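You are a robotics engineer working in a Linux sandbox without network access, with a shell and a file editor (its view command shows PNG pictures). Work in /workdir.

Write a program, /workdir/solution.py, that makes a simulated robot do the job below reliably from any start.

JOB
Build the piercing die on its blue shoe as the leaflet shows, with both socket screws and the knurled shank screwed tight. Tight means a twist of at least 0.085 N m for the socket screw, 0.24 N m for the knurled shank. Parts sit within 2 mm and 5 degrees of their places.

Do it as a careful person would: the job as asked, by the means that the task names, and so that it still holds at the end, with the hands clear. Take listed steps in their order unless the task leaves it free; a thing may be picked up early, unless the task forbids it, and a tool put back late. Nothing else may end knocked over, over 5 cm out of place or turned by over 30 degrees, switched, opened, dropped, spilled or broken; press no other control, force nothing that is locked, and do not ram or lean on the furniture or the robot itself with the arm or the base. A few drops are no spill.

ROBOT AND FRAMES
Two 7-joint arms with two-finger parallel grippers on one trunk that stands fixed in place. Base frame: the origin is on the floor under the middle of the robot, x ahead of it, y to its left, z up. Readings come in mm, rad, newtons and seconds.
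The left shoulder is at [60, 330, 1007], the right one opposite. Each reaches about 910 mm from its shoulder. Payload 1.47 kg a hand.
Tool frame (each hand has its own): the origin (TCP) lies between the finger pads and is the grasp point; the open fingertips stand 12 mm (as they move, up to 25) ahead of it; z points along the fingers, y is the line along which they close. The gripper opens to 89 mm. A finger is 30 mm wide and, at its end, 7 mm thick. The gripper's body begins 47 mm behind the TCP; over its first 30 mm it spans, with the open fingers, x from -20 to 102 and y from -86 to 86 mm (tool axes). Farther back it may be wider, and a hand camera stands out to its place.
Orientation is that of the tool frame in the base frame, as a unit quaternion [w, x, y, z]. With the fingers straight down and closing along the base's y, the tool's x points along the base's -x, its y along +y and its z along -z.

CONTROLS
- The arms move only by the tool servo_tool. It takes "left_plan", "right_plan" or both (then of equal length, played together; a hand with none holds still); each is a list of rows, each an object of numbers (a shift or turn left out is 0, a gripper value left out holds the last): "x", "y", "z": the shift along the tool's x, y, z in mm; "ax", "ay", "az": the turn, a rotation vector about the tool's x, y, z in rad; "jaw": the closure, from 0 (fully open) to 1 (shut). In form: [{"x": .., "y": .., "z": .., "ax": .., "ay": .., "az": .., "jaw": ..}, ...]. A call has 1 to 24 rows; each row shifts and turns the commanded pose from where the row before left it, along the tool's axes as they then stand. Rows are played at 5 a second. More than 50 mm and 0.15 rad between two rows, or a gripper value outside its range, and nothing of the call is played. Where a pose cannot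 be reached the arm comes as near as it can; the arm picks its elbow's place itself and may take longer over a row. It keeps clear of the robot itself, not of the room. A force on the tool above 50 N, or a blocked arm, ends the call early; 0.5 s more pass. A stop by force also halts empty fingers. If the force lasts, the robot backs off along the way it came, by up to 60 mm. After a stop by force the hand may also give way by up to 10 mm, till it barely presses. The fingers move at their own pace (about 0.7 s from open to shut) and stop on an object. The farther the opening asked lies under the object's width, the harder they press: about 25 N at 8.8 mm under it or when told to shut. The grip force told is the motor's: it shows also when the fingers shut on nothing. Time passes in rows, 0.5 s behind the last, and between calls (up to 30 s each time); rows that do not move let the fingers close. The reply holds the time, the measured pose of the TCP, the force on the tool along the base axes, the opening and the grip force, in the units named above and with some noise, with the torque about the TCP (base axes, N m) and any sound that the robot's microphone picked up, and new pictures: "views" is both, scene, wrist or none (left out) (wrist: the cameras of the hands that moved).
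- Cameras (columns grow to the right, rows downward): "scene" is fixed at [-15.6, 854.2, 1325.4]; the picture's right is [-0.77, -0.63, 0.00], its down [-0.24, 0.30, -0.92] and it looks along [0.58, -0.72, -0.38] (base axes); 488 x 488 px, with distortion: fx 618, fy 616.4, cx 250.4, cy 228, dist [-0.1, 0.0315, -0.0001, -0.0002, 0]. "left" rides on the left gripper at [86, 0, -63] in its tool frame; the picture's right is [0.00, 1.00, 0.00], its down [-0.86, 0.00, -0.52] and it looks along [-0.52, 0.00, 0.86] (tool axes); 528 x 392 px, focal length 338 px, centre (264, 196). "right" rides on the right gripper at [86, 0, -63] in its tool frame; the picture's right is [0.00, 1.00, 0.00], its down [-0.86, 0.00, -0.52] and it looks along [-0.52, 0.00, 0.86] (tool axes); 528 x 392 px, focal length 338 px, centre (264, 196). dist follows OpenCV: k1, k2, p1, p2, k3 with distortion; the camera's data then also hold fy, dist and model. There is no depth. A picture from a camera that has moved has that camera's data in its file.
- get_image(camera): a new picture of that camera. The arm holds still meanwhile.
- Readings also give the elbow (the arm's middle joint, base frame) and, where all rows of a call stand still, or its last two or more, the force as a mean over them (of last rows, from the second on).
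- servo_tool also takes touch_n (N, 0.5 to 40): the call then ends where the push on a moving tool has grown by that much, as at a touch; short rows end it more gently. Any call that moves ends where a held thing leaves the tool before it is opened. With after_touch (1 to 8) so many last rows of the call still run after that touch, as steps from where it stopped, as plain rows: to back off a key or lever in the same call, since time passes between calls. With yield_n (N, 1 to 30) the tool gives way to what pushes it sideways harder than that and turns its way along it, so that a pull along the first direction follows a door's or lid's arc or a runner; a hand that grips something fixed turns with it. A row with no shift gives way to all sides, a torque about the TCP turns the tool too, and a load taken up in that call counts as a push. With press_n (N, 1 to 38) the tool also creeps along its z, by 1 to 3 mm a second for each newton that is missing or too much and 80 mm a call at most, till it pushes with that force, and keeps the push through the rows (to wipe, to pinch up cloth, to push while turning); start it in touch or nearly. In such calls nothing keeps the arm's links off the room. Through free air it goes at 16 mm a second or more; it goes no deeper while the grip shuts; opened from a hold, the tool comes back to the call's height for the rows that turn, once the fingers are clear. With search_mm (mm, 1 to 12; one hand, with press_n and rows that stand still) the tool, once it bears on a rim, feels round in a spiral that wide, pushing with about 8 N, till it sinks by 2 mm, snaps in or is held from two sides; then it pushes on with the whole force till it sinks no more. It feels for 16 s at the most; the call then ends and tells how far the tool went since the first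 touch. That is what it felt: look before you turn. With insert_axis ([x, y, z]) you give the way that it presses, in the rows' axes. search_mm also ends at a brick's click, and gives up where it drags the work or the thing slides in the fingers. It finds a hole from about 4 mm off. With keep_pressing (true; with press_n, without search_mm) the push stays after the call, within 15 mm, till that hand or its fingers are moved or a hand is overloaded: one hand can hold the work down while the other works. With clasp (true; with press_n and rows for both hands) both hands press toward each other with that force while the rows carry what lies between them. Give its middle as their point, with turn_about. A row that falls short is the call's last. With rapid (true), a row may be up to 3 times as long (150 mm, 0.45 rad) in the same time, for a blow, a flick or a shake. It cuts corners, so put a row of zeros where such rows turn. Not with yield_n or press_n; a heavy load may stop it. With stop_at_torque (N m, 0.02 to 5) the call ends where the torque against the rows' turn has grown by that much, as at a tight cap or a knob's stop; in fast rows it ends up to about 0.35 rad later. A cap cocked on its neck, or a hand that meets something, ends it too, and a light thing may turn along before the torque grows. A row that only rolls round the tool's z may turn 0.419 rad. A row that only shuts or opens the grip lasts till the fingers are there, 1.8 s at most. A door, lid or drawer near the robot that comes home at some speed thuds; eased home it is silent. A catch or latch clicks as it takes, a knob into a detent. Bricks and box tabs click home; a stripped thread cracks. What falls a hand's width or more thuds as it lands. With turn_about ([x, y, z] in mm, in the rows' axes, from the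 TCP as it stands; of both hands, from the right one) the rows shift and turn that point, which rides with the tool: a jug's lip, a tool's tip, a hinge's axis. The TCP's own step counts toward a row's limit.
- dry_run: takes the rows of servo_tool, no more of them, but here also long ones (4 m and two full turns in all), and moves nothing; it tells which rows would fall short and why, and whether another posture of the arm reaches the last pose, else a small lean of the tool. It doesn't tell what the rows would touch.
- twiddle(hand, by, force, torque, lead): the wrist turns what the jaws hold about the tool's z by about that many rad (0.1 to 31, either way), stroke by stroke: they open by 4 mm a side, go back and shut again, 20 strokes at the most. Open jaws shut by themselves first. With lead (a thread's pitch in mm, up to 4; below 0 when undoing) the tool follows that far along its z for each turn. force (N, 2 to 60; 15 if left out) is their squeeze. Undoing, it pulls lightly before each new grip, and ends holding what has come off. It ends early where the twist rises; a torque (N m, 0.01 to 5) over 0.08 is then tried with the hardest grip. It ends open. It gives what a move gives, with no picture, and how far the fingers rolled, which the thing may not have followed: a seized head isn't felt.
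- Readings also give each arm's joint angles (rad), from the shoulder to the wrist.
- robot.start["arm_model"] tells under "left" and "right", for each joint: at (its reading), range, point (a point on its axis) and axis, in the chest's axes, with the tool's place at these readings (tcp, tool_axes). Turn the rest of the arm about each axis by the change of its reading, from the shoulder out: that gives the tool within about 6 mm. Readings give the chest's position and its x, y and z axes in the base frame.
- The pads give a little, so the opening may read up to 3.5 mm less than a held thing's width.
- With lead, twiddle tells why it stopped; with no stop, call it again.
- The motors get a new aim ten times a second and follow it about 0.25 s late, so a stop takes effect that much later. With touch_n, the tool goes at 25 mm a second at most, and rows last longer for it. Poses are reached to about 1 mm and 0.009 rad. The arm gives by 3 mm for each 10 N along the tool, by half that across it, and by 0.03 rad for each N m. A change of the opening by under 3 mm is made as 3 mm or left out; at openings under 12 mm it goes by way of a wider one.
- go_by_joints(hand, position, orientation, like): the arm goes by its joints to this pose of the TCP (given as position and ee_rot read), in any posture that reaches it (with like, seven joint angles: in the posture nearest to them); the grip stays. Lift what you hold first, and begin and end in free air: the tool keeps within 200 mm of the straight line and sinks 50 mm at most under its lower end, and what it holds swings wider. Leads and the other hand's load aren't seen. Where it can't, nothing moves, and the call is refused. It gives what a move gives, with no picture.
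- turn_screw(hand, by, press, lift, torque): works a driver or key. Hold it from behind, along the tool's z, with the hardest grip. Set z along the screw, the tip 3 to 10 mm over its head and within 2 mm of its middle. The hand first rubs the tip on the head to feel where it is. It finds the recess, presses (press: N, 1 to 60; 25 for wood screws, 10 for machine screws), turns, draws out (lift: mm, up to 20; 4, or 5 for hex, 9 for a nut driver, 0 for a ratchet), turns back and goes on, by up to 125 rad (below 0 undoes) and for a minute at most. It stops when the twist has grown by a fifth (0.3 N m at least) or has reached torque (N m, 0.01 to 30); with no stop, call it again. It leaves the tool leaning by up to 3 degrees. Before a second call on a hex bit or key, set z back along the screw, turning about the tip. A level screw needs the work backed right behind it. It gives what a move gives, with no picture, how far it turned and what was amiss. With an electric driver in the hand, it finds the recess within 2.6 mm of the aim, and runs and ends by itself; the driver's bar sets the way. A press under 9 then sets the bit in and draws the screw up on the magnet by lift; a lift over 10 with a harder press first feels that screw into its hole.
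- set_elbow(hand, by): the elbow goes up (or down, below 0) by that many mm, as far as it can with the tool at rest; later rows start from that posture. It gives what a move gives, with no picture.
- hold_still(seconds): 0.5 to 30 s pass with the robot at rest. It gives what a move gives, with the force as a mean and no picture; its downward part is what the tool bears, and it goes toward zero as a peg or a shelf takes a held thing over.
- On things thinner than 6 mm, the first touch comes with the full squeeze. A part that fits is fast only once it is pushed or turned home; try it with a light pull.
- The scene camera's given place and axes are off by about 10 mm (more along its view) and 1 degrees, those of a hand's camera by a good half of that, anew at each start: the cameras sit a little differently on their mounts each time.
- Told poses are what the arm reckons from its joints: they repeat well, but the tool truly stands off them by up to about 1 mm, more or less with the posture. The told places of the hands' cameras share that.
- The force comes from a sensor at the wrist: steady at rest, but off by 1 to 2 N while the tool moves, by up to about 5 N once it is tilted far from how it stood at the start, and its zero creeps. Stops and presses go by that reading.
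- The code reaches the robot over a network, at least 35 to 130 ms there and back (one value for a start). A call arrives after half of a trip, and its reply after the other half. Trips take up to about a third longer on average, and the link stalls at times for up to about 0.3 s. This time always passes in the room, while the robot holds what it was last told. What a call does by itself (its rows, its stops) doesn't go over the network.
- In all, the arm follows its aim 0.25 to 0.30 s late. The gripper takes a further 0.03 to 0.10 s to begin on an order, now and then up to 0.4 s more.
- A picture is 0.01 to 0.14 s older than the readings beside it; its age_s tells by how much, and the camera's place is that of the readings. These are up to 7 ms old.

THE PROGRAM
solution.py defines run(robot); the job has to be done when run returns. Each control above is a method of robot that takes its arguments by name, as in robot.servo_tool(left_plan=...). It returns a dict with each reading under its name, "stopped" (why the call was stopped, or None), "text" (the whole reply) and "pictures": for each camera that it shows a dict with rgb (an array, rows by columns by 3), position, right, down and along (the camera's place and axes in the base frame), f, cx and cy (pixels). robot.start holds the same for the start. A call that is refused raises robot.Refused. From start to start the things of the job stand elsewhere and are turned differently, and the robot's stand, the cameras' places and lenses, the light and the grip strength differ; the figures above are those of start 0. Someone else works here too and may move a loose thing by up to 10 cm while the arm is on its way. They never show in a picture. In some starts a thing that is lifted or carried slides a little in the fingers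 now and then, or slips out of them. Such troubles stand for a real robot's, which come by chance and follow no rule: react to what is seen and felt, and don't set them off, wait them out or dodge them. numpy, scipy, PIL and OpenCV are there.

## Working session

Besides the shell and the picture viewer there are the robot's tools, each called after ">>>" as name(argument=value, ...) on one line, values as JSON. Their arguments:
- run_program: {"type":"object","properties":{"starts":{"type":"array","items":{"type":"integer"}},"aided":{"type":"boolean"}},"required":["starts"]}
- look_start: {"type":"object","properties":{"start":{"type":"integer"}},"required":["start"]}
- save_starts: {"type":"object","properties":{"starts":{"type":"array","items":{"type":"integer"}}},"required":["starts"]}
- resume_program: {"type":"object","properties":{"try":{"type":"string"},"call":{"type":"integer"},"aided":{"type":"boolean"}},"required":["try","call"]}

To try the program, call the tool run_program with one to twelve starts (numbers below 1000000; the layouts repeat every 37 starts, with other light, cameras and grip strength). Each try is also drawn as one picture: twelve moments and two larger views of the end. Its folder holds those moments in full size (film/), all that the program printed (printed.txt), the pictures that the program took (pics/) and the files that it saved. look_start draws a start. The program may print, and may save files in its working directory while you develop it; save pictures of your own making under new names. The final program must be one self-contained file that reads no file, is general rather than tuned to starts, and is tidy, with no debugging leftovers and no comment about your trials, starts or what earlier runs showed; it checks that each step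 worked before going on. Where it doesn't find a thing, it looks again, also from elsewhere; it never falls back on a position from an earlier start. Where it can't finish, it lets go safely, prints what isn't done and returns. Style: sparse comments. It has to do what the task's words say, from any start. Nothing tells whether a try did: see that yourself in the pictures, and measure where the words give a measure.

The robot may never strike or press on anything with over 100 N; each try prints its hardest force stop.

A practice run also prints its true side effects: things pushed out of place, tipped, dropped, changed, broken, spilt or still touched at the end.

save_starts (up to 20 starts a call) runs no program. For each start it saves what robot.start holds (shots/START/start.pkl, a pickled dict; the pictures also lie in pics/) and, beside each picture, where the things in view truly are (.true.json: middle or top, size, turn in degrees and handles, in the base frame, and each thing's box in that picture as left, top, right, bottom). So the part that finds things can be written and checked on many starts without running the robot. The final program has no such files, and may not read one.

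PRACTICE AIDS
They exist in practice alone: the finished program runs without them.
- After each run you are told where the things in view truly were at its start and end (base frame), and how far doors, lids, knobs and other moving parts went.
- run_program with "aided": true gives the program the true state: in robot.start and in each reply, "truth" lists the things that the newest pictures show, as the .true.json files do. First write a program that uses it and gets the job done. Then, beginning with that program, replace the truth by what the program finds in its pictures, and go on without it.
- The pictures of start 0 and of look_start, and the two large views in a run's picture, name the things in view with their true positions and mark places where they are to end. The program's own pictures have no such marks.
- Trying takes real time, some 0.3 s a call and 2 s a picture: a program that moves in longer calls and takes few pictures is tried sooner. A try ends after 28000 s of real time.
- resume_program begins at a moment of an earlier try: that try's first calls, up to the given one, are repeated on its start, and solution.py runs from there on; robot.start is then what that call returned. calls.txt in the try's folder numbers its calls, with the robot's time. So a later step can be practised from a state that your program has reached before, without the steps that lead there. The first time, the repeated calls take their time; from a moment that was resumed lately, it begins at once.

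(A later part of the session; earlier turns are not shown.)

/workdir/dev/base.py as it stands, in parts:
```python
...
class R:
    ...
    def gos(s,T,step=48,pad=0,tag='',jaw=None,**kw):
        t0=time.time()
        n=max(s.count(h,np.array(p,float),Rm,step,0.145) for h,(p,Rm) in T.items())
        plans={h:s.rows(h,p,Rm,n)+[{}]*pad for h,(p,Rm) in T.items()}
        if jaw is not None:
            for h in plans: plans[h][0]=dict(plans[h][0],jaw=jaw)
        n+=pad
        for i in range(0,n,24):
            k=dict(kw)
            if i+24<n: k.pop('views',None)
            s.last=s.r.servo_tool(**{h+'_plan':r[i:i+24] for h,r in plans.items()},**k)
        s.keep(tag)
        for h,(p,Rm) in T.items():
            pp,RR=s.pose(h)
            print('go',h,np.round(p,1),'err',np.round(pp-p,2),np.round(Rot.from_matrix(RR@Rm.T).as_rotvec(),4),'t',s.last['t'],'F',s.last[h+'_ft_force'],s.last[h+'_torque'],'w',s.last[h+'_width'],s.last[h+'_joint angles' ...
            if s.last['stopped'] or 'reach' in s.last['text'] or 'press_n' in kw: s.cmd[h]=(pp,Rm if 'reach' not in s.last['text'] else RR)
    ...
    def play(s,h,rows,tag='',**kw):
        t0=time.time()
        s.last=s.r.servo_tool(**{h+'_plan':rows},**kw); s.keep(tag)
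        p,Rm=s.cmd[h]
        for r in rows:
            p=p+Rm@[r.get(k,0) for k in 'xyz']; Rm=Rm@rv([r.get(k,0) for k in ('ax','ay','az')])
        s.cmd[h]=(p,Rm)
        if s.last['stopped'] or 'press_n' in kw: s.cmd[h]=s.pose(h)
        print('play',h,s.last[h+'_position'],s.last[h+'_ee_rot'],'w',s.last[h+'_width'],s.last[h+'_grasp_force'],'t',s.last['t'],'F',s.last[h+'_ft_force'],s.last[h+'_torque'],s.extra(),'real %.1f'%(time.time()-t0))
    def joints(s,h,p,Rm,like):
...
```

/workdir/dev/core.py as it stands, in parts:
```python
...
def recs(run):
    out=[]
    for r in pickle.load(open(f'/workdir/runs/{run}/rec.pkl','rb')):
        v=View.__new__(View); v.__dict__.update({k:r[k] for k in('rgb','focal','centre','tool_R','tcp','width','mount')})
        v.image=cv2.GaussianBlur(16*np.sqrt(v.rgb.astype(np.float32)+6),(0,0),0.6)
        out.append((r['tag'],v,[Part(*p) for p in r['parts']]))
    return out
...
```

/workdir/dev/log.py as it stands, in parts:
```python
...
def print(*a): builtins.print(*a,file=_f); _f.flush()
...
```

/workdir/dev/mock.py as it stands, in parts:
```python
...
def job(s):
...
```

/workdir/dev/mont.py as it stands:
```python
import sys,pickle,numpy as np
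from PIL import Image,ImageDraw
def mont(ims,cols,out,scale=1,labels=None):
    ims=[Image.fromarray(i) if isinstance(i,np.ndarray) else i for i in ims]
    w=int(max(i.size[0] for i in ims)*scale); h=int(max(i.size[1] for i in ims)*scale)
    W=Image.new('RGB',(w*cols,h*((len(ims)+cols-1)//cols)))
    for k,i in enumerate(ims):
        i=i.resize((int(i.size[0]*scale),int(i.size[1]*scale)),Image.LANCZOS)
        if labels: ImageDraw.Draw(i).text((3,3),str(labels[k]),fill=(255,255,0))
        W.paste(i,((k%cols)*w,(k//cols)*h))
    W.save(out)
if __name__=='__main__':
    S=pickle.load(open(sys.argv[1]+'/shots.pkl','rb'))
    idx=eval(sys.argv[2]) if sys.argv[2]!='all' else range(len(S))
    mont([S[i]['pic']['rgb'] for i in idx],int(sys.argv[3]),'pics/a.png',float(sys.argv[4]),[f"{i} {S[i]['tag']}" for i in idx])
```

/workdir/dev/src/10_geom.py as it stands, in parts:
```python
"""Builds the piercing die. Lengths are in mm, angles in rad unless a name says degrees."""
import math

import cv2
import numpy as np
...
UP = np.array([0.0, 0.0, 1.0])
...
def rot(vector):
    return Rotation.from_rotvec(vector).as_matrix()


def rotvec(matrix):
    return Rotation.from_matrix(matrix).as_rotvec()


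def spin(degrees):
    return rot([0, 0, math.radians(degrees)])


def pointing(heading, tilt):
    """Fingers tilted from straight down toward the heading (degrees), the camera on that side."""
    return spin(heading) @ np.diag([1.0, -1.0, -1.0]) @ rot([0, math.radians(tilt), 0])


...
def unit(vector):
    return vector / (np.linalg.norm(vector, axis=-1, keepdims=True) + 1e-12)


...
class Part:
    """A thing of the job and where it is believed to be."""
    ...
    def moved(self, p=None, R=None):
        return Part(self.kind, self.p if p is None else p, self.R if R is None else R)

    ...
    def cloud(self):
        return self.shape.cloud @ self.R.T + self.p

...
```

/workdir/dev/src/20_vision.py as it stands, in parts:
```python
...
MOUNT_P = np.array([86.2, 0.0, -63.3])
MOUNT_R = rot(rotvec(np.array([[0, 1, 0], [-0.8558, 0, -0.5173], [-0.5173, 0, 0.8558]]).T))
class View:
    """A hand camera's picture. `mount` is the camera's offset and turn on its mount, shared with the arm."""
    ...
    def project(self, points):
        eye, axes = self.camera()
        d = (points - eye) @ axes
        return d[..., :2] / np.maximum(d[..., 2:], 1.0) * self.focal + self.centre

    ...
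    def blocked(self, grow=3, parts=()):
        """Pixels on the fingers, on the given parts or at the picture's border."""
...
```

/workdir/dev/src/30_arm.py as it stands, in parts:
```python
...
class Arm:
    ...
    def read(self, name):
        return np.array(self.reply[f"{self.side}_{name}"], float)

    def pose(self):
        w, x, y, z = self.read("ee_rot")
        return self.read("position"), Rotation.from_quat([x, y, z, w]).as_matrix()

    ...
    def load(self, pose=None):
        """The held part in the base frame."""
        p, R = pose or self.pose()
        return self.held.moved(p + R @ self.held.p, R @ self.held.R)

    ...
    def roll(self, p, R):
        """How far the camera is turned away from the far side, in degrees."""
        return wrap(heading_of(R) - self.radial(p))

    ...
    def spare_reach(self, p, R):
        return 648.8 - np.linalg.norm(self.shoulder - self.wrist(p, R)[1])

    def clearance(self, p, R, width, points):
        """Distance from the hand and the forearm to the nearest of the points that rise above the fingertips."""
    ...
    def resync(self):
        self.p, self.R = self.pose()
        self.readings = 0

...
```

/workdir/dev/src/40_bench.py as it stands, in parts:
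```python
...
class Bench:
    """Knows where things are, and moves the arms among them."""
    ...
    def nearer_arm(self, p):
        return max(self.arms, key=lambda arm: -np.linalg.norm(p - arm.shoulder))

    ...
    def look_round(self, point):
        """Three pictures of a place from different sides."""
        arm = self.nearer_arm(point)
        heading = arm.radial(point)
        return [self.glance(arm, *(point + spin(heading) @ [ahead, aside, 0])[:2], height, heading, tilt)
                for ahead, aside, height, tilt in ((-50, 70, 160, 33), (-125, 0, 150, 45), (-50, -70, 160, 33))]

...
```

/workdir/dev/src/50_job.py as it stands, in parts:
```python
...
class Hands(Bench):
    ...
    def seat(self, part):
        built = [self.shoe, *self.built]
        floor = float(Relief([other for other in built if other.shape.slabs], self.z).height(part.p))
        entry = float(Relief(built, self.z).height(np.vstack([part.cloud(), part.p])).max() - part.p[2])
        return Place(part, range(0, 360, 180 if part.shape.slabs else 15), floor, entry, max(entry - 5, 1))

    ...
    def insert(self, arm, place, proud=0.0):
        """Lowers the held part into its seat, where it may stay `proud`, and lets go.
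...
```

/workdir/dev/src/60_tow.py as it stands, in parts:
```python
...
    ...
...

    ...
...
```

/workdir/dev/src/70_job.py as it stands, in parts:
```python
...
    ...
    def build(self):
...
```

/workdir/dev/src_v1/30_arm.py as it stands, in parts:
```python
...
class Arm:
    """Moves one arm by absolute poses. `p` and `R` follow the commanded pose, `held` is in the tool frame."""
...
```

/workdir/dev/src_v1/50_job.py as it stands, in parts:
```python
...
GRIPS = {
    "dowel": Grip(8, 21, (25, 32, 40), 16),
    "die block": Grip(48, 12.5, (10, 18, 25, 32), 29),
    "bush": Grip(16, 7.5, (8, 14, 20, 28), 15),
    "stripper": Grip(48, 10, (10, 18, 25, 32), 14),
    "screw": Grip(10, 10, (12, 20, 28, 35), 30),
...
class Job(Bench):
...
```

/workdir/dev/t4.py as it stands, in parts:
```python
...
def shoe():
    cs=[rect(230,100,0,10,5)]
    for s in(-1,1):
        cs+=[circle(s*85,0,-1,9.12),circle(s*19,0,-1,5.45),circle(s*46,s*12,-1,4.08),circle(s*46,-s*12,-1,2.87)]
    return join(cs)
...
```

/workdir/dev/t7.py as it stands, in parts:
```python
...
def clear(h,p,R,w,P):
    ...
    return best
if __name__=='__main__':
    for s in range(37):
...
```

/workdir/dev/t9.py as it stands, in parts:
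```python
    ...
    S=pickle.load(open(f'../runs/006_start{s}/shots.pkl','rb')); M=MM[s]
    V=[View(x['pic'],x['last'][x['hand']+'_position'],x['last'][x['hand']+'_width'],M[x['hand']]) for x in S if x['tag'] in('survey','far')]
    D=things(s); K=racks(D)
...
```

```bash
        arm.let_go(arm.width + 7)
        return left

    def press_home(self, arm, seat, above):
        """Pushes a part down with the shut fingertips. Returns how far its top then stands proud."""
        R = pointing(heading_of(arm.R), max(12.0, math.degrees(math.acos(-arm.R[2, 2]))))
        p = seat.top + UP * 2.5 - R @ [-12.5, 0, fingertip(0) - 2.5]
        arm.go((np.array([*arm.p[:2], p[2] + above + 5]), arm.R), 0, (p + UP * (above + 5), R), {}, step=15)
        arm.follow((arm.p - UP * (above + 10), arm.R), step=4, touch_n=7, free=False)
        log("pressed", arm.pose()[0] - p, arm.read("ft_force"))
        if arm.pose()[0][2] > p[2] + 1.5:
            arm.follow({}, {}, press_n=14, search_mm=2, insert_axis=floats(-arm.R[2]), settle=0)
            log("wiggled", arm.pose()[0] - p, arm.read("ft_force"))
        return arm.pose()[0][2] - p[2]

    def sits(self, arm, seat):
        """Backs away and looks whether a part stands in its seat."""
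        arm.rise(max(seat.top[2] + 18 + hand_hang(arm.R, arm.width) - arm.p[2], 5), step=15, settle=0)
        arm.go(max(GRIPS[seat.kind].width + 22, 44), look=True)
        view = arm.view()
        seen = fit(seat, [view], [0.5, 0.5, 3, 0, 0, 0], (6, 4, 2.5, 1.5), self.things())
        log("sits", seen.p - seat.p, round(seen.score, 2), truth(seat.kind), view, seen)
        return seen.score > 0.25

    def stroke_range(self, arm, part, grasp, points):
        """How far to either side of the radial a hand can swing round a part, in degrees."""
        half = 0
        while half < 90:
            for heading in arm.radial(part.p) + np.array([-1, 1]) * (half + 7.5):
                p, R = part.p + spin(heading) @ grasp[0], spin(heading) @ grasp[1]
                if arm.spare_reach(p, R) < 4 or arm.clearance(p, R, GRIPS[part.kind].width + 7, points) < 1:
                    return half
            half += 7.5
        return half

    def tighten(self, part, depth, tilts, torque, pitch):
        """Screws a part down with the fingers, stroke by stroke, until it takes the torque."""
        width, points = GRIPS[part.kind].width, self.cloud(part)
        options = [(self.stroke_range(arm, part, grasp, points), arm, grasp) for arm in self.arms
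                   for grasp in (grasp_from_top(part.shape, width, tilt, depth, -0.6 * tilt) for tilt in tilts)]
        half, arm, grasp = max(options, key=lambda option: option[0])
        log("strokes", arm.side, half, round(math.degrees(math.acos(-grasp[1][2, 2]))))
        if half < 15:
            raise Trouble(f"there is no room to turn the {part.kind}")

        def pose(angle, lift=0.0):
            turn = spin(arm.radial(part.p) + angle)
            return part.p + shift + turn @ grasp[0] + UP * (lift + pitch * (angle + half) / 360), turn @ grasp[1]

        def twist():
            lever = arm.pose()[0] - part.p
            return (arm.read("torque") + np.cross(lever / 1000, arm.read("ft_force")))[2]

        shift = np.zeros(3)
        self.travel(arm, *pose(0, depth + 22), width + 24, look=True)
        seen = fit(part, [arm.view()], [1, 1, 3, 0, 0, 0], (6, 4, 2.5, 1.5), self.things(part))
        log("head", seen.p - part.p, round(seen.score, 2), arm.view(), seen)
        shift = self.check_die(arm, arm.view())
        arm.go(width + 8, *[pose(a, depth + 12) for a in np.linspace(0, half, 5)], settle=0)
        if not arm.follow(pose(half), step=8, touch_n=7):
            raise Trouble(f"the fingers met something beside the {part.kind}")
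        angles = np.linspace(half, -half, int(half / 3.75) + 1)
        if dev_mode("twiddle"):
            arm.go(*[pose(a) for a in angles[:len(angles) // 2 + 1]])
            for _ in range(3):
                arm.reply = self.robot.twiddle(hand=arm.side, by=30, force=15, torque=torque, lead=pitch)
                log("twiddle", arm.pose()[0] - pose(0)[0], arm.reply["text"][-400:].replace("\n", "|"), truth(part.kind))
                if arm.reply["stopped"]: break
            arm.resync()
            arm.go(width + 8, pose(0), *[pose(a) for a in angles[len(angles) // 2::-1]])
        for _ in range(int(9 * 180 / half)):
            before = twist()
            arm.go(0, free=False)
            if abs(arm.width - width) > 2.5:
                arm.let_go(width + 8)
                raise Trouble(f"the {part.kind} is not between the fingers")
            log("grip", arm.width, arm.read("ft_force"), round(twist() - before, 3))
            free = arm.follow(*[pose(a) for a in angles[1:]], free=False, settle=0, stop_at_torque=torque)
            log("stroke", free, round(twist() - before, 3), arm.read("ft_force"), round(wrap(heading_of(arm.R) - arm.radial(part.p))), truth(part.kind))
            tight = not free and twist() - before > 0.8 * torque
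            arm.let_go(width + 7)
            if tight:
                arm.rise(depth + 15, step=15, settle=0)
                return
            now = wrap(heading_of(arm.R) - arm.radial(part.p))
            arm.go(*[pose(a) for a in np.linspace(now, half, int((half - now) / 20) + 2)[1:]], rapid=True)
        raise Trouble(f"the {part.kind} does not get tight")
E
cat > src/60_tow.py <<'E'


# ---------------------------------------------------------------- the long plates

HOLE, PLATE_END, BAR = 85.0, 105.0, 63.0


def hook_pose(point, heading):
    """The pose at which the shut fingertips' corner hangs in the pillar hole that opens at the point."""
    R = pointing(heading, 45)
    return point - UP * 6.4 - R @ [-15, 0, fingertip(0)], R


def underside(bar, u):
    """The height of a plate's underside at u along it, while the rest's outer bar is at `bar` along it."""
    return REST_HEIGHT * (PLATE_END - u) / (PLATE_END - bar) if bar > -PLATE_END else 0.0


class Towing(Hands):
    """The long plates lie beyond the reach of a grasp, so they are first drawn to the free bench beside the racks
    with a fingertip in a pillar hole. `end` is 1 for the outer hole and -1 for the inner one, which pushes."""

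    def bar(self, plate):
        """Where along the plate the outer bar of its rest is."""
        rest = self.rests.get(plate.kind)
        if rest is None or plate.middle[2] - plate.shape.height / 2 < self.z + 2.5:
            return -2 * PLATE_END
        return BAR + (rest.p - plate.p)[:2] @ unit(plate.R[:2, 0])

    def trails(self, plate, end):
        """Yields paths of the hole, each with the plate's directions along it for two ways of trailing."""
        side = np.sign(plate.R[1, 0])
        s = np.arange(0, 430 if end > 0 else 150, 10.0)
        shapes = ([(v, run, bend) for v in (-10, 0, 10, 20, 32) for run in (50, 110, 170, 230) for bend in (0, 30, 60)]
                  if end > 0 else [(v, 999, 0) for v in (-8, 0, 8)])
        for veer, run, bend in shapes:
            angles = np.radians(plate.yaw + side * ((bend + veer) * np.clip((s - run) / 90, 0, 1) - veer))
            steps = 10 * np.stack([np.cos(angles), np.sin(angles), 0 * s], 1)
            path = plate.at(HOLE * end, 0, 0) * [1, 1, 0] + np.cumsum(steps, 0) - steps[0]
            along = [np.tile(unit(plate.R[:, 0] * [1, 1, 0]), (2, 1))]
            for step in steps[1:]:
                along.append(unit(along[-1] * [[130], [190]] + end * step))
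            yield path, np.array(along)

    def best_drag(self, arm, plate, source, end):
        """The margin, the poses of the hook and the plate's last pose for the best way to drag it."""
        rest = self.rests.get(plate.kind)
        relief, points = Relief(self.things(source, rest), self.z), self.cloud(source)
        outline = rectangle(210, 46, 0, 3, 8)[:, :3]
        first_bar, options = self.bar(plate), []
        for path, along in self.trails(plate, end):
            middles = path[:, None] - end * HOLE * along
            rim = (middles[:, :, None] + along[:, :, None] * outline[:, :1]
                   + np.cross(UP, along)[:, :, None] * outline[:, 1:2])
            room = np.minimum(relief.room(rim), np.minimum(925 - rim[..., 0], 610 - abs(rim[..., 1] - self.shoe.p[1])))
            room = np.minimum.accumulate(np.maximum(room.min((1, 2)), 10 - 5 * np.arange(len(path))))
            bars = first_bar - np.cumsum([0, *(np.diff(middles[:, 0], axis=0) * along[1:, 0]).sum(1)])
            for n in range(3, len(path), 3 if end > 0 else 2):
                if room[n] > 1 and (bars[n] < -135 if end > 0 else bars[n] > -88 and abs(bars[n]) > 12):
                    last = plate.moved(middles[n].mean(0) + UP * self.z, spin(bearing(along[n].sum(0))))
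                    if end < 0:
                        last.p[2] += underside(min(bars[n], 0), 0)
                        last.R = last.R @ rot([0, (bars[n] < 0) * REST_HEIGHT / (PLATE_END - bars[n]), 0])
                    margin = min(room[n], 10)
                    if end > 0:
                        margin = min(margin, max(self.taking(arm, last, grasp, turned, points)[0] - cost
                                                 for cost, grasp, turned in grasps(last)))
                    options.append((margin, min(room[n], 25) / 8 - n / 12, path[:n + 1], bars[:n + 1], last))
        best = (-np.inf, -np.inf, None, None)
        for margin, bonus, path, bars, last in sorted(options, key=lambda option: -option[0] - option[1])[:24]:
            if margin + bonus <= best[0] + best[1]:
                break
            # The hook tips the plate off the bar before it would tip by itself.
            tipped = np.clip(((38 if end > 0 else -10) - bars) / 25, 0, 1)
            heights = [REST_HEIGHT + share * (underside(min(bar, 13), HOLE * end) - REST_HEIGHT)
                       for bar, share in zip(bars, tipped)]
            holes = path + UP * (self.z + plate.shape.height + np.array(heights))[:, None]
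            holes[0] = plate.at(HOLE * end, 0, plate.shape.height)
            ways = [[hook_pose(hole, arm.radial(holes[0]) + aside) for hole in holes] for aside in range(-60, 61, 12)]
            hand, poses = max(((min(self.merit(arm, *pose, 0, points) for pose in way[::3] + way[-1:]), way)
                               for way in ways), key=lambda option: option[0])
            margin = min(margin, hand)
            if end < 0 and margin > 0 and margin + bonus > best[0] + best[1]:
                margin = min(margin, self.best_drag(arm, last, source, 1)[0])
            if margin + bonus > best[0] + best[1]:
                best = (margin, bonus, poses, last)
        return best[0], best[2], best[3]

    def tow(self, plate):
        """Drags a plate once toward where it can be grasped, and finds it again."""
        arm = self.nearer_arm(plate.p)
        outward = plate if plate.R[1, 0] * arm.sign > 0 else plate.moved(R=plate.R @ spin(180))
        end, (margin, poses, last) = 1, self.best_drag(arm, outward, plate, 1)
        if margin < 7:
            push = self.best_drag(arm, outward, plate, -1)
            if push[0] > margin + 1:
                end, (margin, poses, last) = -1, push
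        if margin < 0:
            raise Trouble(f"the {plate.kind} cannot be brought within reach")
        log("tow", plate.kind, end, round(margin, 1), len(poses), round(heading_of(poses[0][1])), last.p, round(last.yaw))
        p, R = poses[0]
        self.travel(arm, p + UP * 55, R, OPEN, look=True)
        view, seen = arm.view(), outward
        for reaches in ((9, 6, 4), (3, 2, 1.5, 1.5)):
            seen = fit(seen, [view], FLAT, reaches, self.things(plate))
        shift = seen.at(HOLE * end, 0, 0) - outward.at(HOLE * end, 0, 0)
        log("hole", shift, round(seen.score, 2), view, seen)
        near = plate.middle
        if seen.score > 0.35:
            arm.go(0, {}, {}, (p + shift + UP * 13, R), step=20)
            arm.follow((p + shift - UP * 5, R), step=3, touch_n=4, free=False)
            log("hooked", arm.pose()[0] - p - shift, arm.read("ft_force"))
            if arm.pose()[0][2] < p[2] + 3.5:
                shift = arm.pose()[0] - p
                done = arm.follow(*[(q + shift, R) for q, _ in poses[1:]], touch_n=20, free=False)
                log("dragged", done, arm.pose()[0] - poses[-1][0], arm.read("ft_force"))
                near = last.middle + (arm.p - poses[-1][0]) * [1, 1, 0]
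            arm.rise(30, step=8)
        self.forget(plate)
        return self.search(plate.kind, near)

    def bring_within_reach(self, kind):
        plate = self.locate(kind)
        for _ in range(5):
            points = self.cloud(plate)
            if max(self.taking(arm, plate, grasp, turned, points)[0]
                   for arm in self.arms for _, grasp, turned in grasps(plate)) > 2:
                return plate
            plate = self.tow(plate)
        raise Trouble(f"the {kind} cannot be brought within reach")

    def locate(self, kind):
        """A loose part of that kind."""
        for arm in self.arms:
            if arm.dropped:
                part, arm.dropped = arm.dropped, None
                self.search(part.kind, part.middle)
        return next((part for part in self.loose if part.kind == kind), None) or self.search(kind, self.shoe.top)
E
cat > src/70_job.py <<'E'


# ---------------------------------------------------------------- the job

# The leaflet's steps: kind, and each seat as a place on the shoe and a height over its underside.
STEPS = [
    ("dowel", [(-46, -12, 6), (46, 12, 6)]),
    ("die block", [(0, 0, 22)]),
    ("bush", [(-19, 0, 22), (19, 0, 22)]),
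    ("stripper", [(0, 0, 37)]),
    ("screw", [(-46, 12, 19), (46, -12, 19)]),
    ("pillar", [(-85, 0, 6), (85, 0, 6)]),
    ("spring", [(-85, 0, 22), (85, 0, 22)]),
    ("punch plate", [(0, 0, 72)]),
    ("punch", [(-19, 0, 44), (19, 0, 44)]),
    ("backing plate", [(0, 0, 82)]),
    ("shank", [(0, 0, 75)]),
]
# Threaded parts: how proud they stand at first, the fingers' depth and tilts, the torque in N m and the pitch.
THREADS = {"screw": (2.5, 6.9, (10, 14), 0.13, 0.8), "shank": (7.5, 22, (3, 7, 12), 0.34, 1.25)}
LONG_PLATES = ("punch plate", "backing plate")


class Job(Towing):
    def fetch(self, place):
        """Gets a part for the place into a hand; one that lies awkwardly is first put down elsewhere."""
        kind = place.part.kind
        for _ in range(6):
            part = self.bring_within_reach(kind) if kind in LONG_PLATES else self.locate(kind)
            plan = self.plan(part, [place]) or self.plan(part, list(self.free_places(part)))
            if plan is None:
                raise Trouble(f"there is no room to take the {kind}")
            arm, grasp, turned, goal = plan
            if not self.take(arm, part, grasp, turned):
                self.forget(part)
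                self.search(kind, part.middle)
            elif goal is place:
                return arm
            else:
                self.set_down(arm, goal)
        raise Trouble(f"the {kind} could not be taken")

    def install(self, seat):
        place = self.seat(seat)
        proud = THREADS.get(seat.kind, [0.0])[0]
        for _ in range(4):
            try:
                arm = next((arm for arm in self.arms if arm.held), None) or self.fetch(place)
                left = self.insert(arm, place, proud)
                if seat.kind in ("bush", "punch"):
                    self.press_home(arm, seat, left)
                self.sits(arm, seat)
                self.built.append(seat)
                return
            except Trouble as trouble:
                log("TROUBLE", trouble)
                last = trouble
        raise last

    def build(self):
        self.survey()
        log("survey", [(p.kind, p.p.round(1).tolist(), round(p.yaw, 1), round(p.score, 2)) for p in self.things()])
        if dev(self): return
        self.bring_within_reach("backing plate")
        for kind, seats in STEPS:
            for local in seats:
                self.install(Part(kind, self.shoe.at(*local), self.shoe.R))
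            for part in self.built[-len(seats):] if kind in THREADS else ():
                self.tighten(part, *THREADS[kind][1:])


def run(robot):
    job = Job(robot)
    try:
        job.build()
    except Trouble as trouble:
        print("Not done:", trouble)
    for arm in job.arms:
        job.park(arm)
E
cat >> core.py <<'E'
def truth(*a): return ''
def dev_mode(*a): return False
def dev(*a): return False
E
cat > mock.py <<'E'
from core import *
from lay import things, racks
import pickle
NAMES={'die block':'die block','stripper bridge':'stripper','punch plate':'punch plate','backing plate':'backing plate','die spring':'spring','die bush':'bush'}
class R0:
    start=pickle.load(open('/workdir/shots/0/start.pkl','rb'))
def job(s):
    J=Job(R0); D=things(s); K=racks(D)
    J.shoe=Part('shoe',[710,-50,740],spin(-90))
    for side,k in(('left','L'),('right','R')):
        r=Part('rack',[*K[k][:2],740],spin(K[k][2])); J.racks[side]=r
        J.loose+=[Part(kind,r.at(u,v,z),r.R) for kind,u,v,z in RACKS[side]]
    for n,k in NAMES.items():
        for p in D.get(n,[]):
            z=13 if 'plate' in k else 0
            J.loose.append(Part(k,[p[0],p[1],740+z],spin(p[2])))
            if z: J.rests[k]=Part('rest',[p[0],p[1],740],spin(p[2]))
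    return J
E
cat > t10.py <<'E'
from mock import *
import time
def tow(J,plate):
    out=[]
    for it in range(3):
        arm=J.nearer_arm(plate.p); points=J.cloud(plate)
        g=max(J.taking(a,plate,gr,t,points)[0] for a in J.arms for _,gr,t in grasps(plate))
        if g>2: out.append('g%.0f'%g); break
        outward = plate if plate.R[1, 0] * arm.sign > 0 else plate.moved(R=plate.R @ spin(180))
        end,(m,poses,last)=1,J.best_drag(arm,outward,plate,1)
        m0=m
        if m<7:
            push=J.best_drag(arm,outward,plate,-1)
            if push[0]>m+1: end,(m,poses,last)=-1,push
        if m<0: out.append('FAIL %.0f'%m); break
        out.append('%s m%.0f(%.0f) n%d h%.0f ->%d,%d,%d'%('pull' if end>0 else 'push',m,m0,len(poses),heading_of(poses[0][1]),*last.p[:2],last.yaw))
        J.forget(plate); plate=last; J.loose.append(plate)
    return out
for s in eval(sys.argv[1]):
    J=job(s); t=time.time()
    b=tow(J,J.locate('backing plate'))
    for kind,seats in STEPS[:7]:
        for l in seats:
            try: J.forget(next(p for p in J.loose if p.kind==kind))
            except StopIteration: pass
            J.built.append(Part(kind,J.shoe.at(*l),J.shoe.R))
    print(s,b,'|',tow(J,J.locate('punch plate')),'%.1fs'%(time.time()-t),flush=True)
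E
(python3 t10.py "range(0,37,2)" > /tmp/a.txt & python3 t10.py "range(1,37,2)" > /tmp/b.txt; wait); sort -n /tmp/a.txt /tmp/b.txt
```

```text
0 ['push m10(0) n6 h18 ->832,-210,-79', 'pull m10(10) n34 h39 ->752,-492,-120', 'g10'] | ['pull m10(10) n31 h-0 ->800,337,118', 'g10'] 6.1s
1 ['pull m10(10) n37 h42 ->769,-475,-123', 'g10'] | ['pull m10(10) n28 h0 ->796,311,114', 'g10'] 0.4s
2 ['pull m10(10) n31 h38 ->765,-462,-119', 'g10'] | ['pull m10(10) n31 h-1 ->801,327,117', 'g10'] 0.4s
3 ['pull m10(10) n31 h51 ->771,-460,-120', 'g10'] | ['pull m10(10) n25 h-0 ->783,305,104', 'g10'] 0.5s
4 ['FAIL -inf'] | ['pull m10(10) n37 h3 ->778,430,120', 'g10'] 0.3s
5 ['push m9(0) n12 h21 ->803,-235,-97', 'pull m9(9) n25 h61 ->752,-452,-111', 'g10'] | ['pull m10(10) n25 h2 ->798,323,113', 'g10'] 26.6s
6 ['push m10(0) n12 h-19 ->804,-281,-99', 'pull m10(10) n28 h57 ->731,-522,-115', 'g10'] | ['pull m10(10) n25 h1 ->800,301,114', 'g10'] 15.9s
7 ['pull m10(10) n34 h15 ->764,-486,-124', 'g10'] | ['pull m10(10) n25 h3 ->794,315,113', 'g10'] 0.3s
8 ['pull m10(10) n28 h39 ->762,-438,-114', 'g10'] | ['pull m10(10) n25 h-1 ->811,255,113', 'g10'] 0.3s
9 ['push m10(0) n10 h5 ->829,-261,-91', 'pull m10(10) n31 h23 ->759,-504,-123', 'g10'] | ['pull m10(10) n25 h2 ->807,292,117', 'g11'] 15.7s
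10 ['pull m10(10) n22 h14 ->748,-420,-111', 'g10'] | ['pull m10(10) n31 h4 ->782,383,117', 'g10'] 0.5s
11 ['pull m10(10) n31 h38 ->765,-471,-119', 'g10'] | ['pull m10(10) n25 h1 ->796,306,113', 'g10'] 0.4s
12 ['pull m10(10) n25 h38 ->778,-403,-113', 'g10'] | ['pull m10(10) n25 h-1 ->796,283,110', 'g10'] 0.4s
13 ['pull m8(8) n34 h66 ->743,-479,-108', 'g10'] | ['pull m10(10) n28 h-1 ->807,299,114', 'g10'] 2.2s
14 ['pull m8(8) n37 h54 ->754,-492,-116', 'g10'] | ['pull m10(10) n22 h-1 ->796,261,114', 'g10'] 1.5s
15 ['pull m10(10) n25 h40 ->765,-401,-120', 'g10'] | ['pull m10(10) n25 h2 ->785,338,108', 'g10'] 0.5s
16 ['pull m10(10) n31 h51 ->759,-464,-118', 'g10'] | ['pull m10(10) n31 h-0 ->798,334,117', 'g10'] 0.7s
17 ['FAIL -inf'] | ['pull m10(10) n25 h1 ->807,281,116', 'g11'] 0.2s
18 ['push m10(0) n4 h15 ->851,-228,-97', 'pull m10(10) n34 h49 ->741,-523,-118', 'g10'] | ['pull m10(10) n25 h-1 ->804,265,116', 'g11'] 6.5s
19 ['pull m10(10) n25 h54 ->776,-389,-113', 'g10'] | ['pull m10(10) n31 h-0 ->791,328,117', 'g10'] 0.5s
20 ['pull m10(10) n31 h27 ->774,-434,-130', 'g11'] | ['pull m10(10) n43 h-2 ->785,422,118', 'g10'] 0.4s
21 ['push m10(0) n10 h6 ->822,-263,-89', 'pull m10(10) n34 h23 ->743,-529,-125', 'g10'] | ['pull m9(9) n25 h-2 ->745,283,117', 'g11'] 11.1s
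22 ['push m10(0) n10 h-22 ->849,-298,-98', 'pull m10(10) n31 h-4 ->749,-531,-130', 'g10'] | ['pull m10(10) n25 h3 ->770,321,117', 'g10'] 7.1s
23 ['pull m10(10) n25 h41 ->786,-382,-120', 'g10'] | ['pull m10(10) n25 h3 ->798,317,111', 'g10'] 0.4s
24 ['pull m10(10) n22 h41 ->785,-373,-114', 'g10'] | ['pull m10(10) n25 h-1 ->801,251,117', 'g11'] 0.5s
25 ['push m8(2) n4 h19 ->869,-162,-89', 'pull m9(9) n43 h42 ->747,-528,-127', 'g10'] | ['pull m10(10) n25 h1 ->793,311,110', 'g10'] 1.9s
26 ['push m10(5) n4 h19 ->833,-176,-77', 'pull m10(10) n34 h41 ->765,-461,-118', 'g10'] | ['pull m10(10) n28 h1 ->804,314,117', 'g10'] 2.7s
27 ['pull m3(3) n37 h42 ->768,-476,-117', 'g8'] | ['pull m10(10) n25 h-10 ->781,284,127', 'g11'] 0.6s
28 ['push m10(7) n4 h16 ->827,-218,-105', 'pull m10(10) n25 h62 ->758,-437,-114', 'g10'] | ['pull m10(10) n25 h1 ->792,313,109', 'g10'] 6.7s
29 ['push m6(0) n4 h3 ->859,-211,-105', 'pull m6(6) n28 h39 ->803,-413,-124', 'g7'] | ['pull m10(10) n25 h-1 ->790,301,108', 'g10'] 7.2s
30 ['pull m10(10) n31 h51 ->764,-456,-124', 'g10'] | ['FAIL -inf'] 0.7s
31 ['pull m10(10) n22 h14 ->761,-415,-111', 'g10'] | ['pull m8(8) n28 h2 ->801,322,115', 'g10'] 0.5s
32 ['pull m10(10) n31 h28 ->774,-440,-119', 'g10'] | ['pull m10(10) n22 h-0 ->792,264,114', 'g10'] 0.4s
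33 ['pull m8(8) n31 h43 ->779,-411,-113', 'g9'] | ['pull m10(10) n31 h0 ->790,341,116', 'g10'] 0.7s
34 ['pull m10(10) n28 h41 ->779,-404,-117', 'g10'] | ['pull m10(10) n22 h1 ->774,286,115', 'g10'] 0.7s
35 ['push m10(2) n4 h15 ->849,-240,-85', 'pull m10(10) n37 h24 ->744,-534,-127', 'g10'] | ['pull m10(10) n34 h-0 ->787,359,114', 'g10'] 1.2s
36 ['pull m10(10) n28 h53 ->777,-405,-116', 'g10'] | ['pull m10(10) n31 h3 ->787,390,114', 'g10'] 0.4s
```

```bash
cd /workdir/dev && ls ../runs/009_start0/pics | head -30 | tr '\n' ' '; cat ../runs/009_start0/pics/004_left.json | head -c 600; cat > t11.py <<'E'
from core import *
import json
ims=[]
for s in range(4):
    R=recs(f'009_start{s}')
    mounts={}
    for tag,v,_ in R: mounts['left' if v.tcp[1]>100 else 'right' if v.tcp[1]<-200 else 'x']=v.mount
    acc=np.zeros((330,1100,3)); cnt=np.zeros((330,1100,1))
    x,y=np.meshgrid(1060-np.arange(330),520-np.arange(1100),indexing='ij'); P=np.stack([x,y,np.full(x.shape,740.)],-1)
    for f in sorted(glob.glob(f'/workdir/runs/009_start{s}/pics/0[01]*_[lr]*.json'))[2:8]:
        j=json.load(open(f)); side='left' if 'left' in f else 'right'
        j['rgb']=cv2.imread(f[:-4]+'png')[...,::-1]
        axes=np.stack([j['right'],j['down'],j['along']],1); tR=rot(rotvec(axes))@MOUNT_R.T
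        v=View(j,np.array(j['position'])-tR@MOUNT_P,88.8,mounts[side])
        px=v.project(P).astype('f4'); ok=cv2.remap((~v.blocked(3)).astype('u1'),px,None,cv2.INTER_NEAREST)[...,None]
        acc+=cv2.remap(v.rgb,px,None,cv2.INTER_LINEAR)*ok; cnt+=ok
    im=(255*(acc/np.maximum(cnt,1)/255)**0.7).astype('u1')
    for xx in(900,950): im[1060-xx,::3]=(255,0,0)
    for yy in range(-500,501,100): im[::6,520-yy]=(255,255,0)
    ims.append(im)
cv2.imwrite('/workdir/pics/a.png',np.vstack(ims[:3])[...,::-1])
E
python3 t11.py
```

```text
000_left.json 000_left.png 000_right.json 000_right.png 000_scene.json 000_scene.png 004_left.json 004_left.png 005_left.json 005_left.png 006_left.json 006_left.png 009_right.json 009_right.png 010_right.json 010_right.png 012_right.json 012_right.png 013_right.json 013_right.png 015_right.json 015_right.png 016_right.json 016_right.png 018_right.json 018_right.png 021_left.json 021_left.png 022_left.json 022_left.png {"position": [647.1, 205.2, 1116.1], "right": [-0.002, -1.0, 0.0031], "down": [-0.9983, 0.0022, 0.058], "along": [-0.058, -0.003, -0.9983], "f": 338.0, "cx": 264.0, "cy": 196.0, "age_s": 0.02}Traceback (most recent call last):
  File "/workdir/dev/t11.py", line 14, in <module>
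    v=View(j,np.array(j['position'])-tR@MOUNT_P,88.8,mounts[side])
                                                     ~~~~~~^^^^^^
KeyError: 'right'
```

View /workdir/pics/a.png

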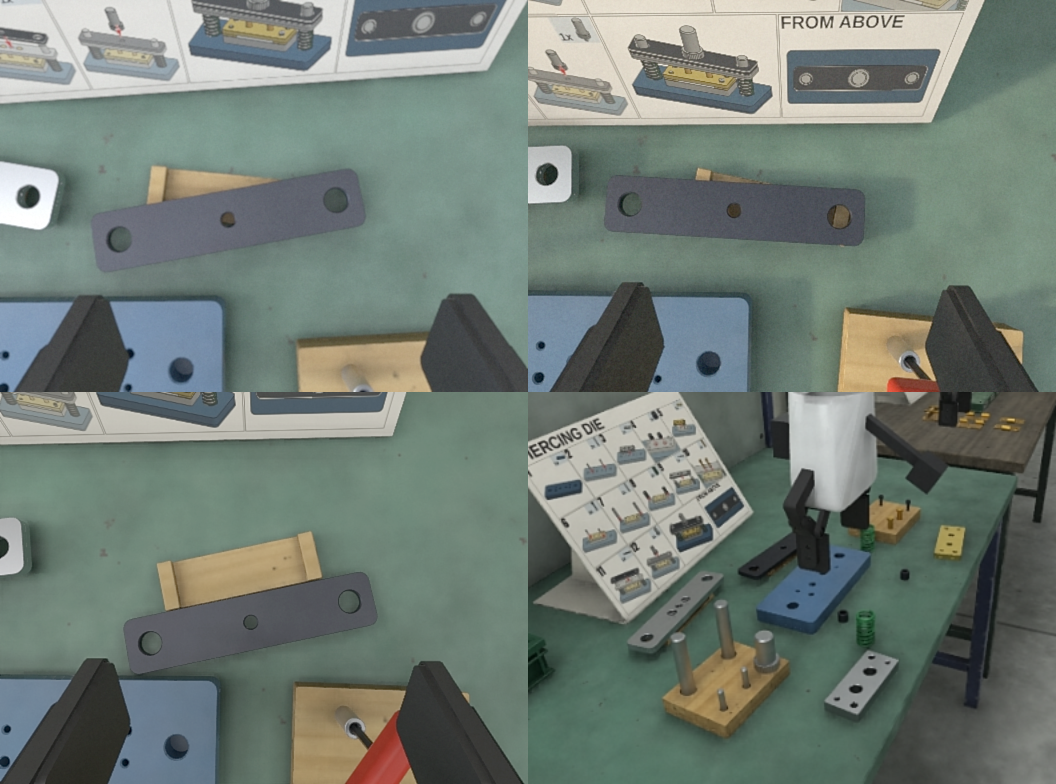

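```bash
cd /workdir/dev && sed -i "s/for tag,v,_ in R: mounts.*/mounts={'left':R[0][1].mount}; mounts['right']=next(v.mount for _,v,_2 in R if abs(v.mount-mounts['left']).max()>1e-6)/" t11.py && python3 t11.py
```

```text
(no output)
```

View /workdir/pics/a.png

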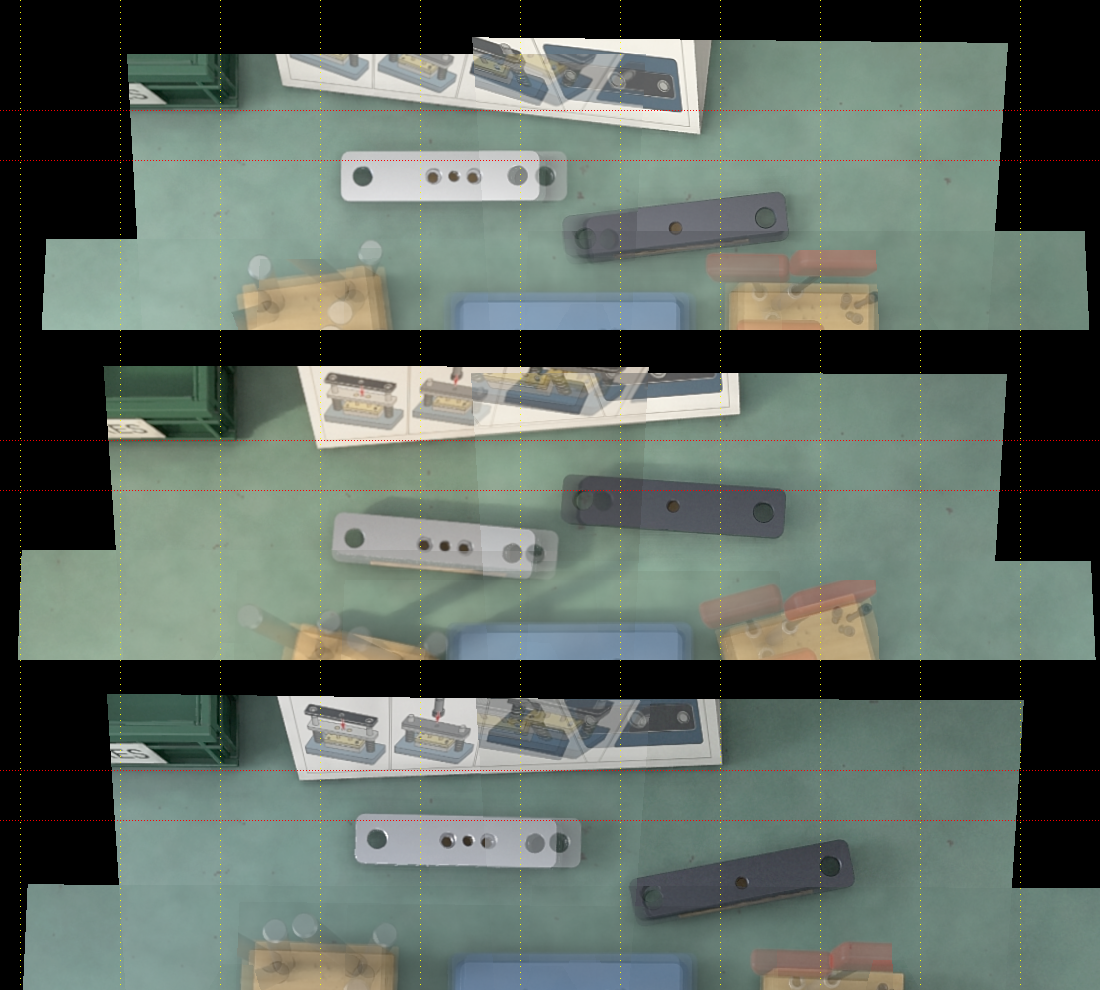

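```bash
cd /workdir/dev && python3 - <<'E'
p='src/60_tow.py'; s=open(p).read()
s=s.replace('''        shapes = ([(v, run, bend) for v in (-10, 0, 10, 20, 32) for run in (50, 110, 170, 230) for bend in (0, 30, 60)]
                  if end > 0 else [(v, 999, 0) for v in (-8, 0, 8)])
        for veer, run, bend in shapes:''','''        shapes = (product((-45, -28, -14, 0, 10, 20, 32), (50, 110, 170, 230), (0, 30, 60)) if end > 0
                  else product((-8, 0, 8), [999], [0]))
        for veer, run, bend in shapes:''')
s=s.replace('''        first_bar, options = self.bar(plate), []
''','''        first_bar, back, options = self.bar(plate), max(925, plate.cloud()[:, 0].max() + 12), []
''')
s=s.replace('''            room = np.minimum(relief.room(rim), np.minimum(925 - rim[..., 0], 610 - abs(rim[..., 1] - self.shoe.p[1])))
            room = np.minimum.accumulate(np.maximum(room.min((1, 2)), 10 - 5 * np.arange(len(path))))
''','''            room = np.min([relief.room(rim), back - rim[..., 0], 610 - abs(rim[..., 1] - self.shoe.p[1])], (0, 2, 3))
            room = np.minimum.accumulate(np.maximum(room, 10 - 5 * np.arange(len(path))))
''')
s=s.replace('''            if margin + bonus <= best[0] + best[1]:''','''            if margin + bonus <= best[0] + best[1] or best[0] > 9:''')
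s=s.replace('''                    options.append((margin, min(room[n], 25) / 8 - n / 12, path[:n + 1], bars[:n + 1], last))''',
'''                    bonus = min(room[n], 25) / 8 - n / 12 - 1.5 * (1 - unit(path[1] - path[0]) @ along[0, 0]) ** 0.5
                    options.append((margin, bonus, path[:n + 1], bars[:n + 1], last))''').replace("(1 - unit(path[1] - path[0]) @ along[0, 0]) ** 0.5","np.linalg.norm(unit(path[1] - path[0]) - along[0, 0])")
open(p,'w').write(s)
p='src/10_geom.py'; s=open(p).read()
s=s.replace("import math\n","import math\nfrom itertools import product\n")
open(p,'w').write(s)
E
(python3 t10.py "[4,17,27,29,5,6]" > /tmp/a.txt & python3 t10.py "[30,25,13,14,33,9,21]" > /tmp/b.txt; wait); sort -n /tmp/a.txt /tmp/b.txt
```

```text
4 ['push m6(0) n4 h19 ->889,-158,-79', 'pull m6(6) n37 h30 ->784,-463,-123', 'g9'] | ['pull m10(10) n34 h3 ->784,408,118', 'g10'] 3.9s
5 ['push m9(0) n12 h21 ->803,-235,-97', 'pull m9(9) n25 h61 ->752,-452,-111', 'g10'] | ['pull m10(10) n25 h2 ->798,323,113', 'g10'] 21.9s
6 ['push m10(0) n12 h-19 ->804,-281,-99', 'pull m10(10) n28 h57 ->726,-531,-114', 'g10'] | ['pull m10(10) n25 h1 ->816,287,118', 'g11'] 14.6s
9 ['push m10(0) n10 h5 ->831,-263,-98', 'pull m10(10) n31 h35 ->756,-494,-127', 'g10'] | ['pull m10(10) n25 h2 ->802,291,118', 'g11'] 16.0s
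13 ['pull m8(8) n34 h66 ->743,-479,-108', 'g10'] | ['pull m10(10) n28 h-1 ->798,298,116', 'g10'] 2.4s
14 ['pull m8(8) n37 h54 ->754,-492,-116', 'g10'] | ['pull m10(10) n25 h-1 ->800,291,113', 'g10'] 1.7s
17 ['pull m9(9) n43 h30 ->735,-528,-114', 'g10'] | ['pull m10(10) n28 h1 ->784,302,121', 'g11'] 0.4s
21 ['push m10(0) n10 h6 ->822,-263,-89', 'pull m10(10) n34 h23 ->743,-529,-125', 'g10'] | ['pull m10(10) n22 h-2 ->777,264,112', 'g10'] 10.7s
25 ['push m8(0) n6 h19 ->871,-182,-91', 'pull m10(10) n40 h28 ->758,-506,-129', 'g10'] | ['pull m10(10) n25 h1 ->793,311,110', 'g10'] 2.2s
27 ['pull m10(10) n43 h42 ->737,-535,-120', 'g10'] | ['pull m10(10) n25 h-10 ->781,284,127', 'g11'] 0.5s
29 ['push m6(0) n4 h3 ->859,-211,-105', 'pull m6(6) n28 h39 ->803,-413,-124', 'g7'] | ['pull m10(10) n25 h-1 ->790,301,108', 'g10'] 7.8s
30 ['pull m10(10) n31 h51 ->764,-456,-124', 'g10'] | ['pull m10(10) n34 h1 ->786,379,114', 'g10'] 0.5s
33 ['pull m8(8) n31 h43 ->773,-411,-114', 'g10'] | ['pull m10(10) n28 h0 ->798,319,113', 'g10'] 2.1s
```

```bash
cd /workdir/dev && cat > t12.py <<'E'
import mock, core, time
from mock import *
G=core.__dict__
MSG=[]
def _log(*a):
    if a[0] in('plan','strokes','TROUBLE','tow') and VERB: print('  ',*[x for x in a if not isinstance(x,(Part,View))])
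    if a[0]=='plan' and len(a)>5 and min(a[-2:])<4: MSG.append(f'{a[1]}{a[-2:]}')
G['log']=_log
def _fit(part,*a,**k):
    r=part.moved(); r.score=0.8; return r
G['fit']=_fit
class Bot:
    def __init__(s,J):
        s.J=J; s.t=0; s.n=0; s.pose={}; s.w={'left':88.8,'right':88.8}; s.str=0
        for a in J.arms:
            s.pose[a.side]=(np.array([480,390.*a.sign,1000]),pointing(0,20)); a.robot=s; a.reply=s.reply(); 
        for a in J.arms: a.reply=s.reply(); a.resync(); a.parked=True
    def reply(s,stopped=None):
        r={'stopped':stopped,'text':'','t':s.t}
        for k,(p,R) in s.pose.items():
            x,y,z,w=Rotation.from_matrix(R).as_quat()
            r.update({k+'_position':p,k+'_ee_rot':[w,x,y,z],k+'_width':s.w[k],k+'_ft_force':[0,0,0],k+'_torque':[0,0,1.0*bool(stopped)],k+'_grasp_force':0})
        return r
    def servo_tool(s,left_plan=None,right_plan=None,**o):
        side='left' if left_plan else 'right'; rows=left_plan or right_plan; assert 1<=len(rows)<=24
        arm=getattr(s.J,side); p,R=s.pose[side]; s.n+=1; s.t+=0.65; k=3 if o.get('rapid') else 1
        fr=sys._getframe(1); names=[]
        while fr: names.append(fr.f_code.co_name); fr=fr.f_back
        pts=s.J.cloud() if 'travel' in names or 'park' in names else None
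        for row in rows:
            d=np.array([row.get(c,0) for c in('x','y','z')]); t=np.array([row.get(c,0) for c in('ax','ay','az')])
            assert np.linalg.norm(d)<=50*k and np.linalg.norm(t)<=0.15*k,row
            p=p+R@d; R=R@rot(t); s.t+=max(0.2,np.linalg.norm(d)/25 if 'touch_n' in o else 0)
            if 'jaw' in row:
                s.w[side]=88.8*(1-row['jaw']); s.t+=0.3
                if row['jaw']==1 and('take' in names or 'tighten' in names): s.w[side]=GRIPS[s.kind].width
            if arm.spare_reach(p,R)<0: MSG.append(f'reach {s.kind} {names[2:4]} {arm.spare_reach(p,R):.0f}')
            if abs(arm.roll(p,R))>165: MSG.append(f'roll {s.kind}')
            if pts is not None and np.linalg.norm((R@d)[:2])>1:
                c=arm.clearance(p,R,s.w[side],pts)
                if c<8: MSG.append(f'clear {s.kind} {c:.0f}')
        s.pose[side]=(p,R); stop=None
        if 'stop_at_torque' in o:
            s.str+=1
            if s.str%9==0: stop='torque'
        if 'tow' in names and o.get('touch_n')==4: s.pose[side]=(p+UP*5,R); stop='touch'
        return s.reply(stop)
Arm.view=lambda s:None
def _search(s,kind,near):
    s.look_round(near); s.loose.insert(0,s.next); return s.next
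Bench.search=_search
_bd=Towing.best_drag
_tow=Towing.tow
def tow(s,plate):
    arm=s.nearer_arm(plate.p); outward = plate if plate.R[1, 0] * arm.sign > 0 else plate.moved(R=plate.R @ spin(180))
    m,_,last=s.best_drag(arm,outward,plate,1)
    if m<7:
        push=s.best_drag(arm,outward,plate,-1)
        if push[0]>m+1: last=push[2]
    s.next=last; return _tow(s,plate)
Towing.tow=tow
Job.survey=lambda s:None
_inst=Job.install
def inst(s,seat): s.robot.kind=seat.kind; _inst(s,seat)
Job.install=inst
if __name__=='__main__':
  S=eval(sys.argv[1]); VERB=len(S)==1
  for s in S:
    J=job(s); B=J.robot=Bot(J); B.kind='tow'; MSG.clear(); t=time.time()
    for k,n in(('spring',2),('bush',2)):
        while sum(p.kind==k for p in J.loose)<n: J.loose.append(Part(k,[540+30*len(J.loose)%90,-420+(k=='bush')*40,740])); MSG.append('added')
    if not any(p.kind=='shank' for p in J.loose): print('?')
    try: J.build()
    except Trouble as e: MSG.append('FAIL '+str(e))
    print(s,'t=%.0f n=%d cpu %.0f'%(B.t,B.n,time.time()-t),list(dict.fromkeys(MSG))[:9],flush=True)
E
python3 t12.py "[0]"
```

```text
   tow backing plate -1 9.5 4 18 [ 832.66 -190.78  753.  ] -83
   tow backing plate 1 9.5 34 52 [ 759.26 -485.08  740.  ] -118
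   plan dowel left 25 -7 11.0 11.0
   plan dowel left 40 -52 9.0 11.0
   plan die block right 25 93 10.6 10.4
   plan bush left 14 -85 8.3 9.7
   plan bush right 14 22 10.9 9.3
   plan stripper right 10 -79 10.3 10.1
   plan screw right 12 -1 11.0 10.4
   plan screw right 28 14 10.9 10.4
   strokes right 67.5 14
   strokes right 90.0 10
   plan pillar left 25 -7 11.0 11.0
   plan pillar left 25 -7 10.9 11.0
   plan spring left 25 -41 11.0 0.5
   plan spring left 25 -41 11.0 0.5
   tow punch plate 1 10 28 0 [797.64 320.9  740.  ] 112
   plan punch plate left 32 -68 10.4 10.5
   plan punch right 12 14 11.0 9.7
   plan punch right 12 -1 11.0 9.7
   plan backing plate right 26 62 10.4 10.4
   plan shank left 25 -22 10.9 11.0
   strokes right 90.0 3
0 t=783 n=348 cpu 8 ['spring(11.0, np.float64(0.5))', "reach shank ['tighten', 'build'] -0", "reach shank ['tighten', 'build'] -2", "reach shank ['build', '<module>'] -0", "reach shank ['rise', 'tighten'] -3"]
```

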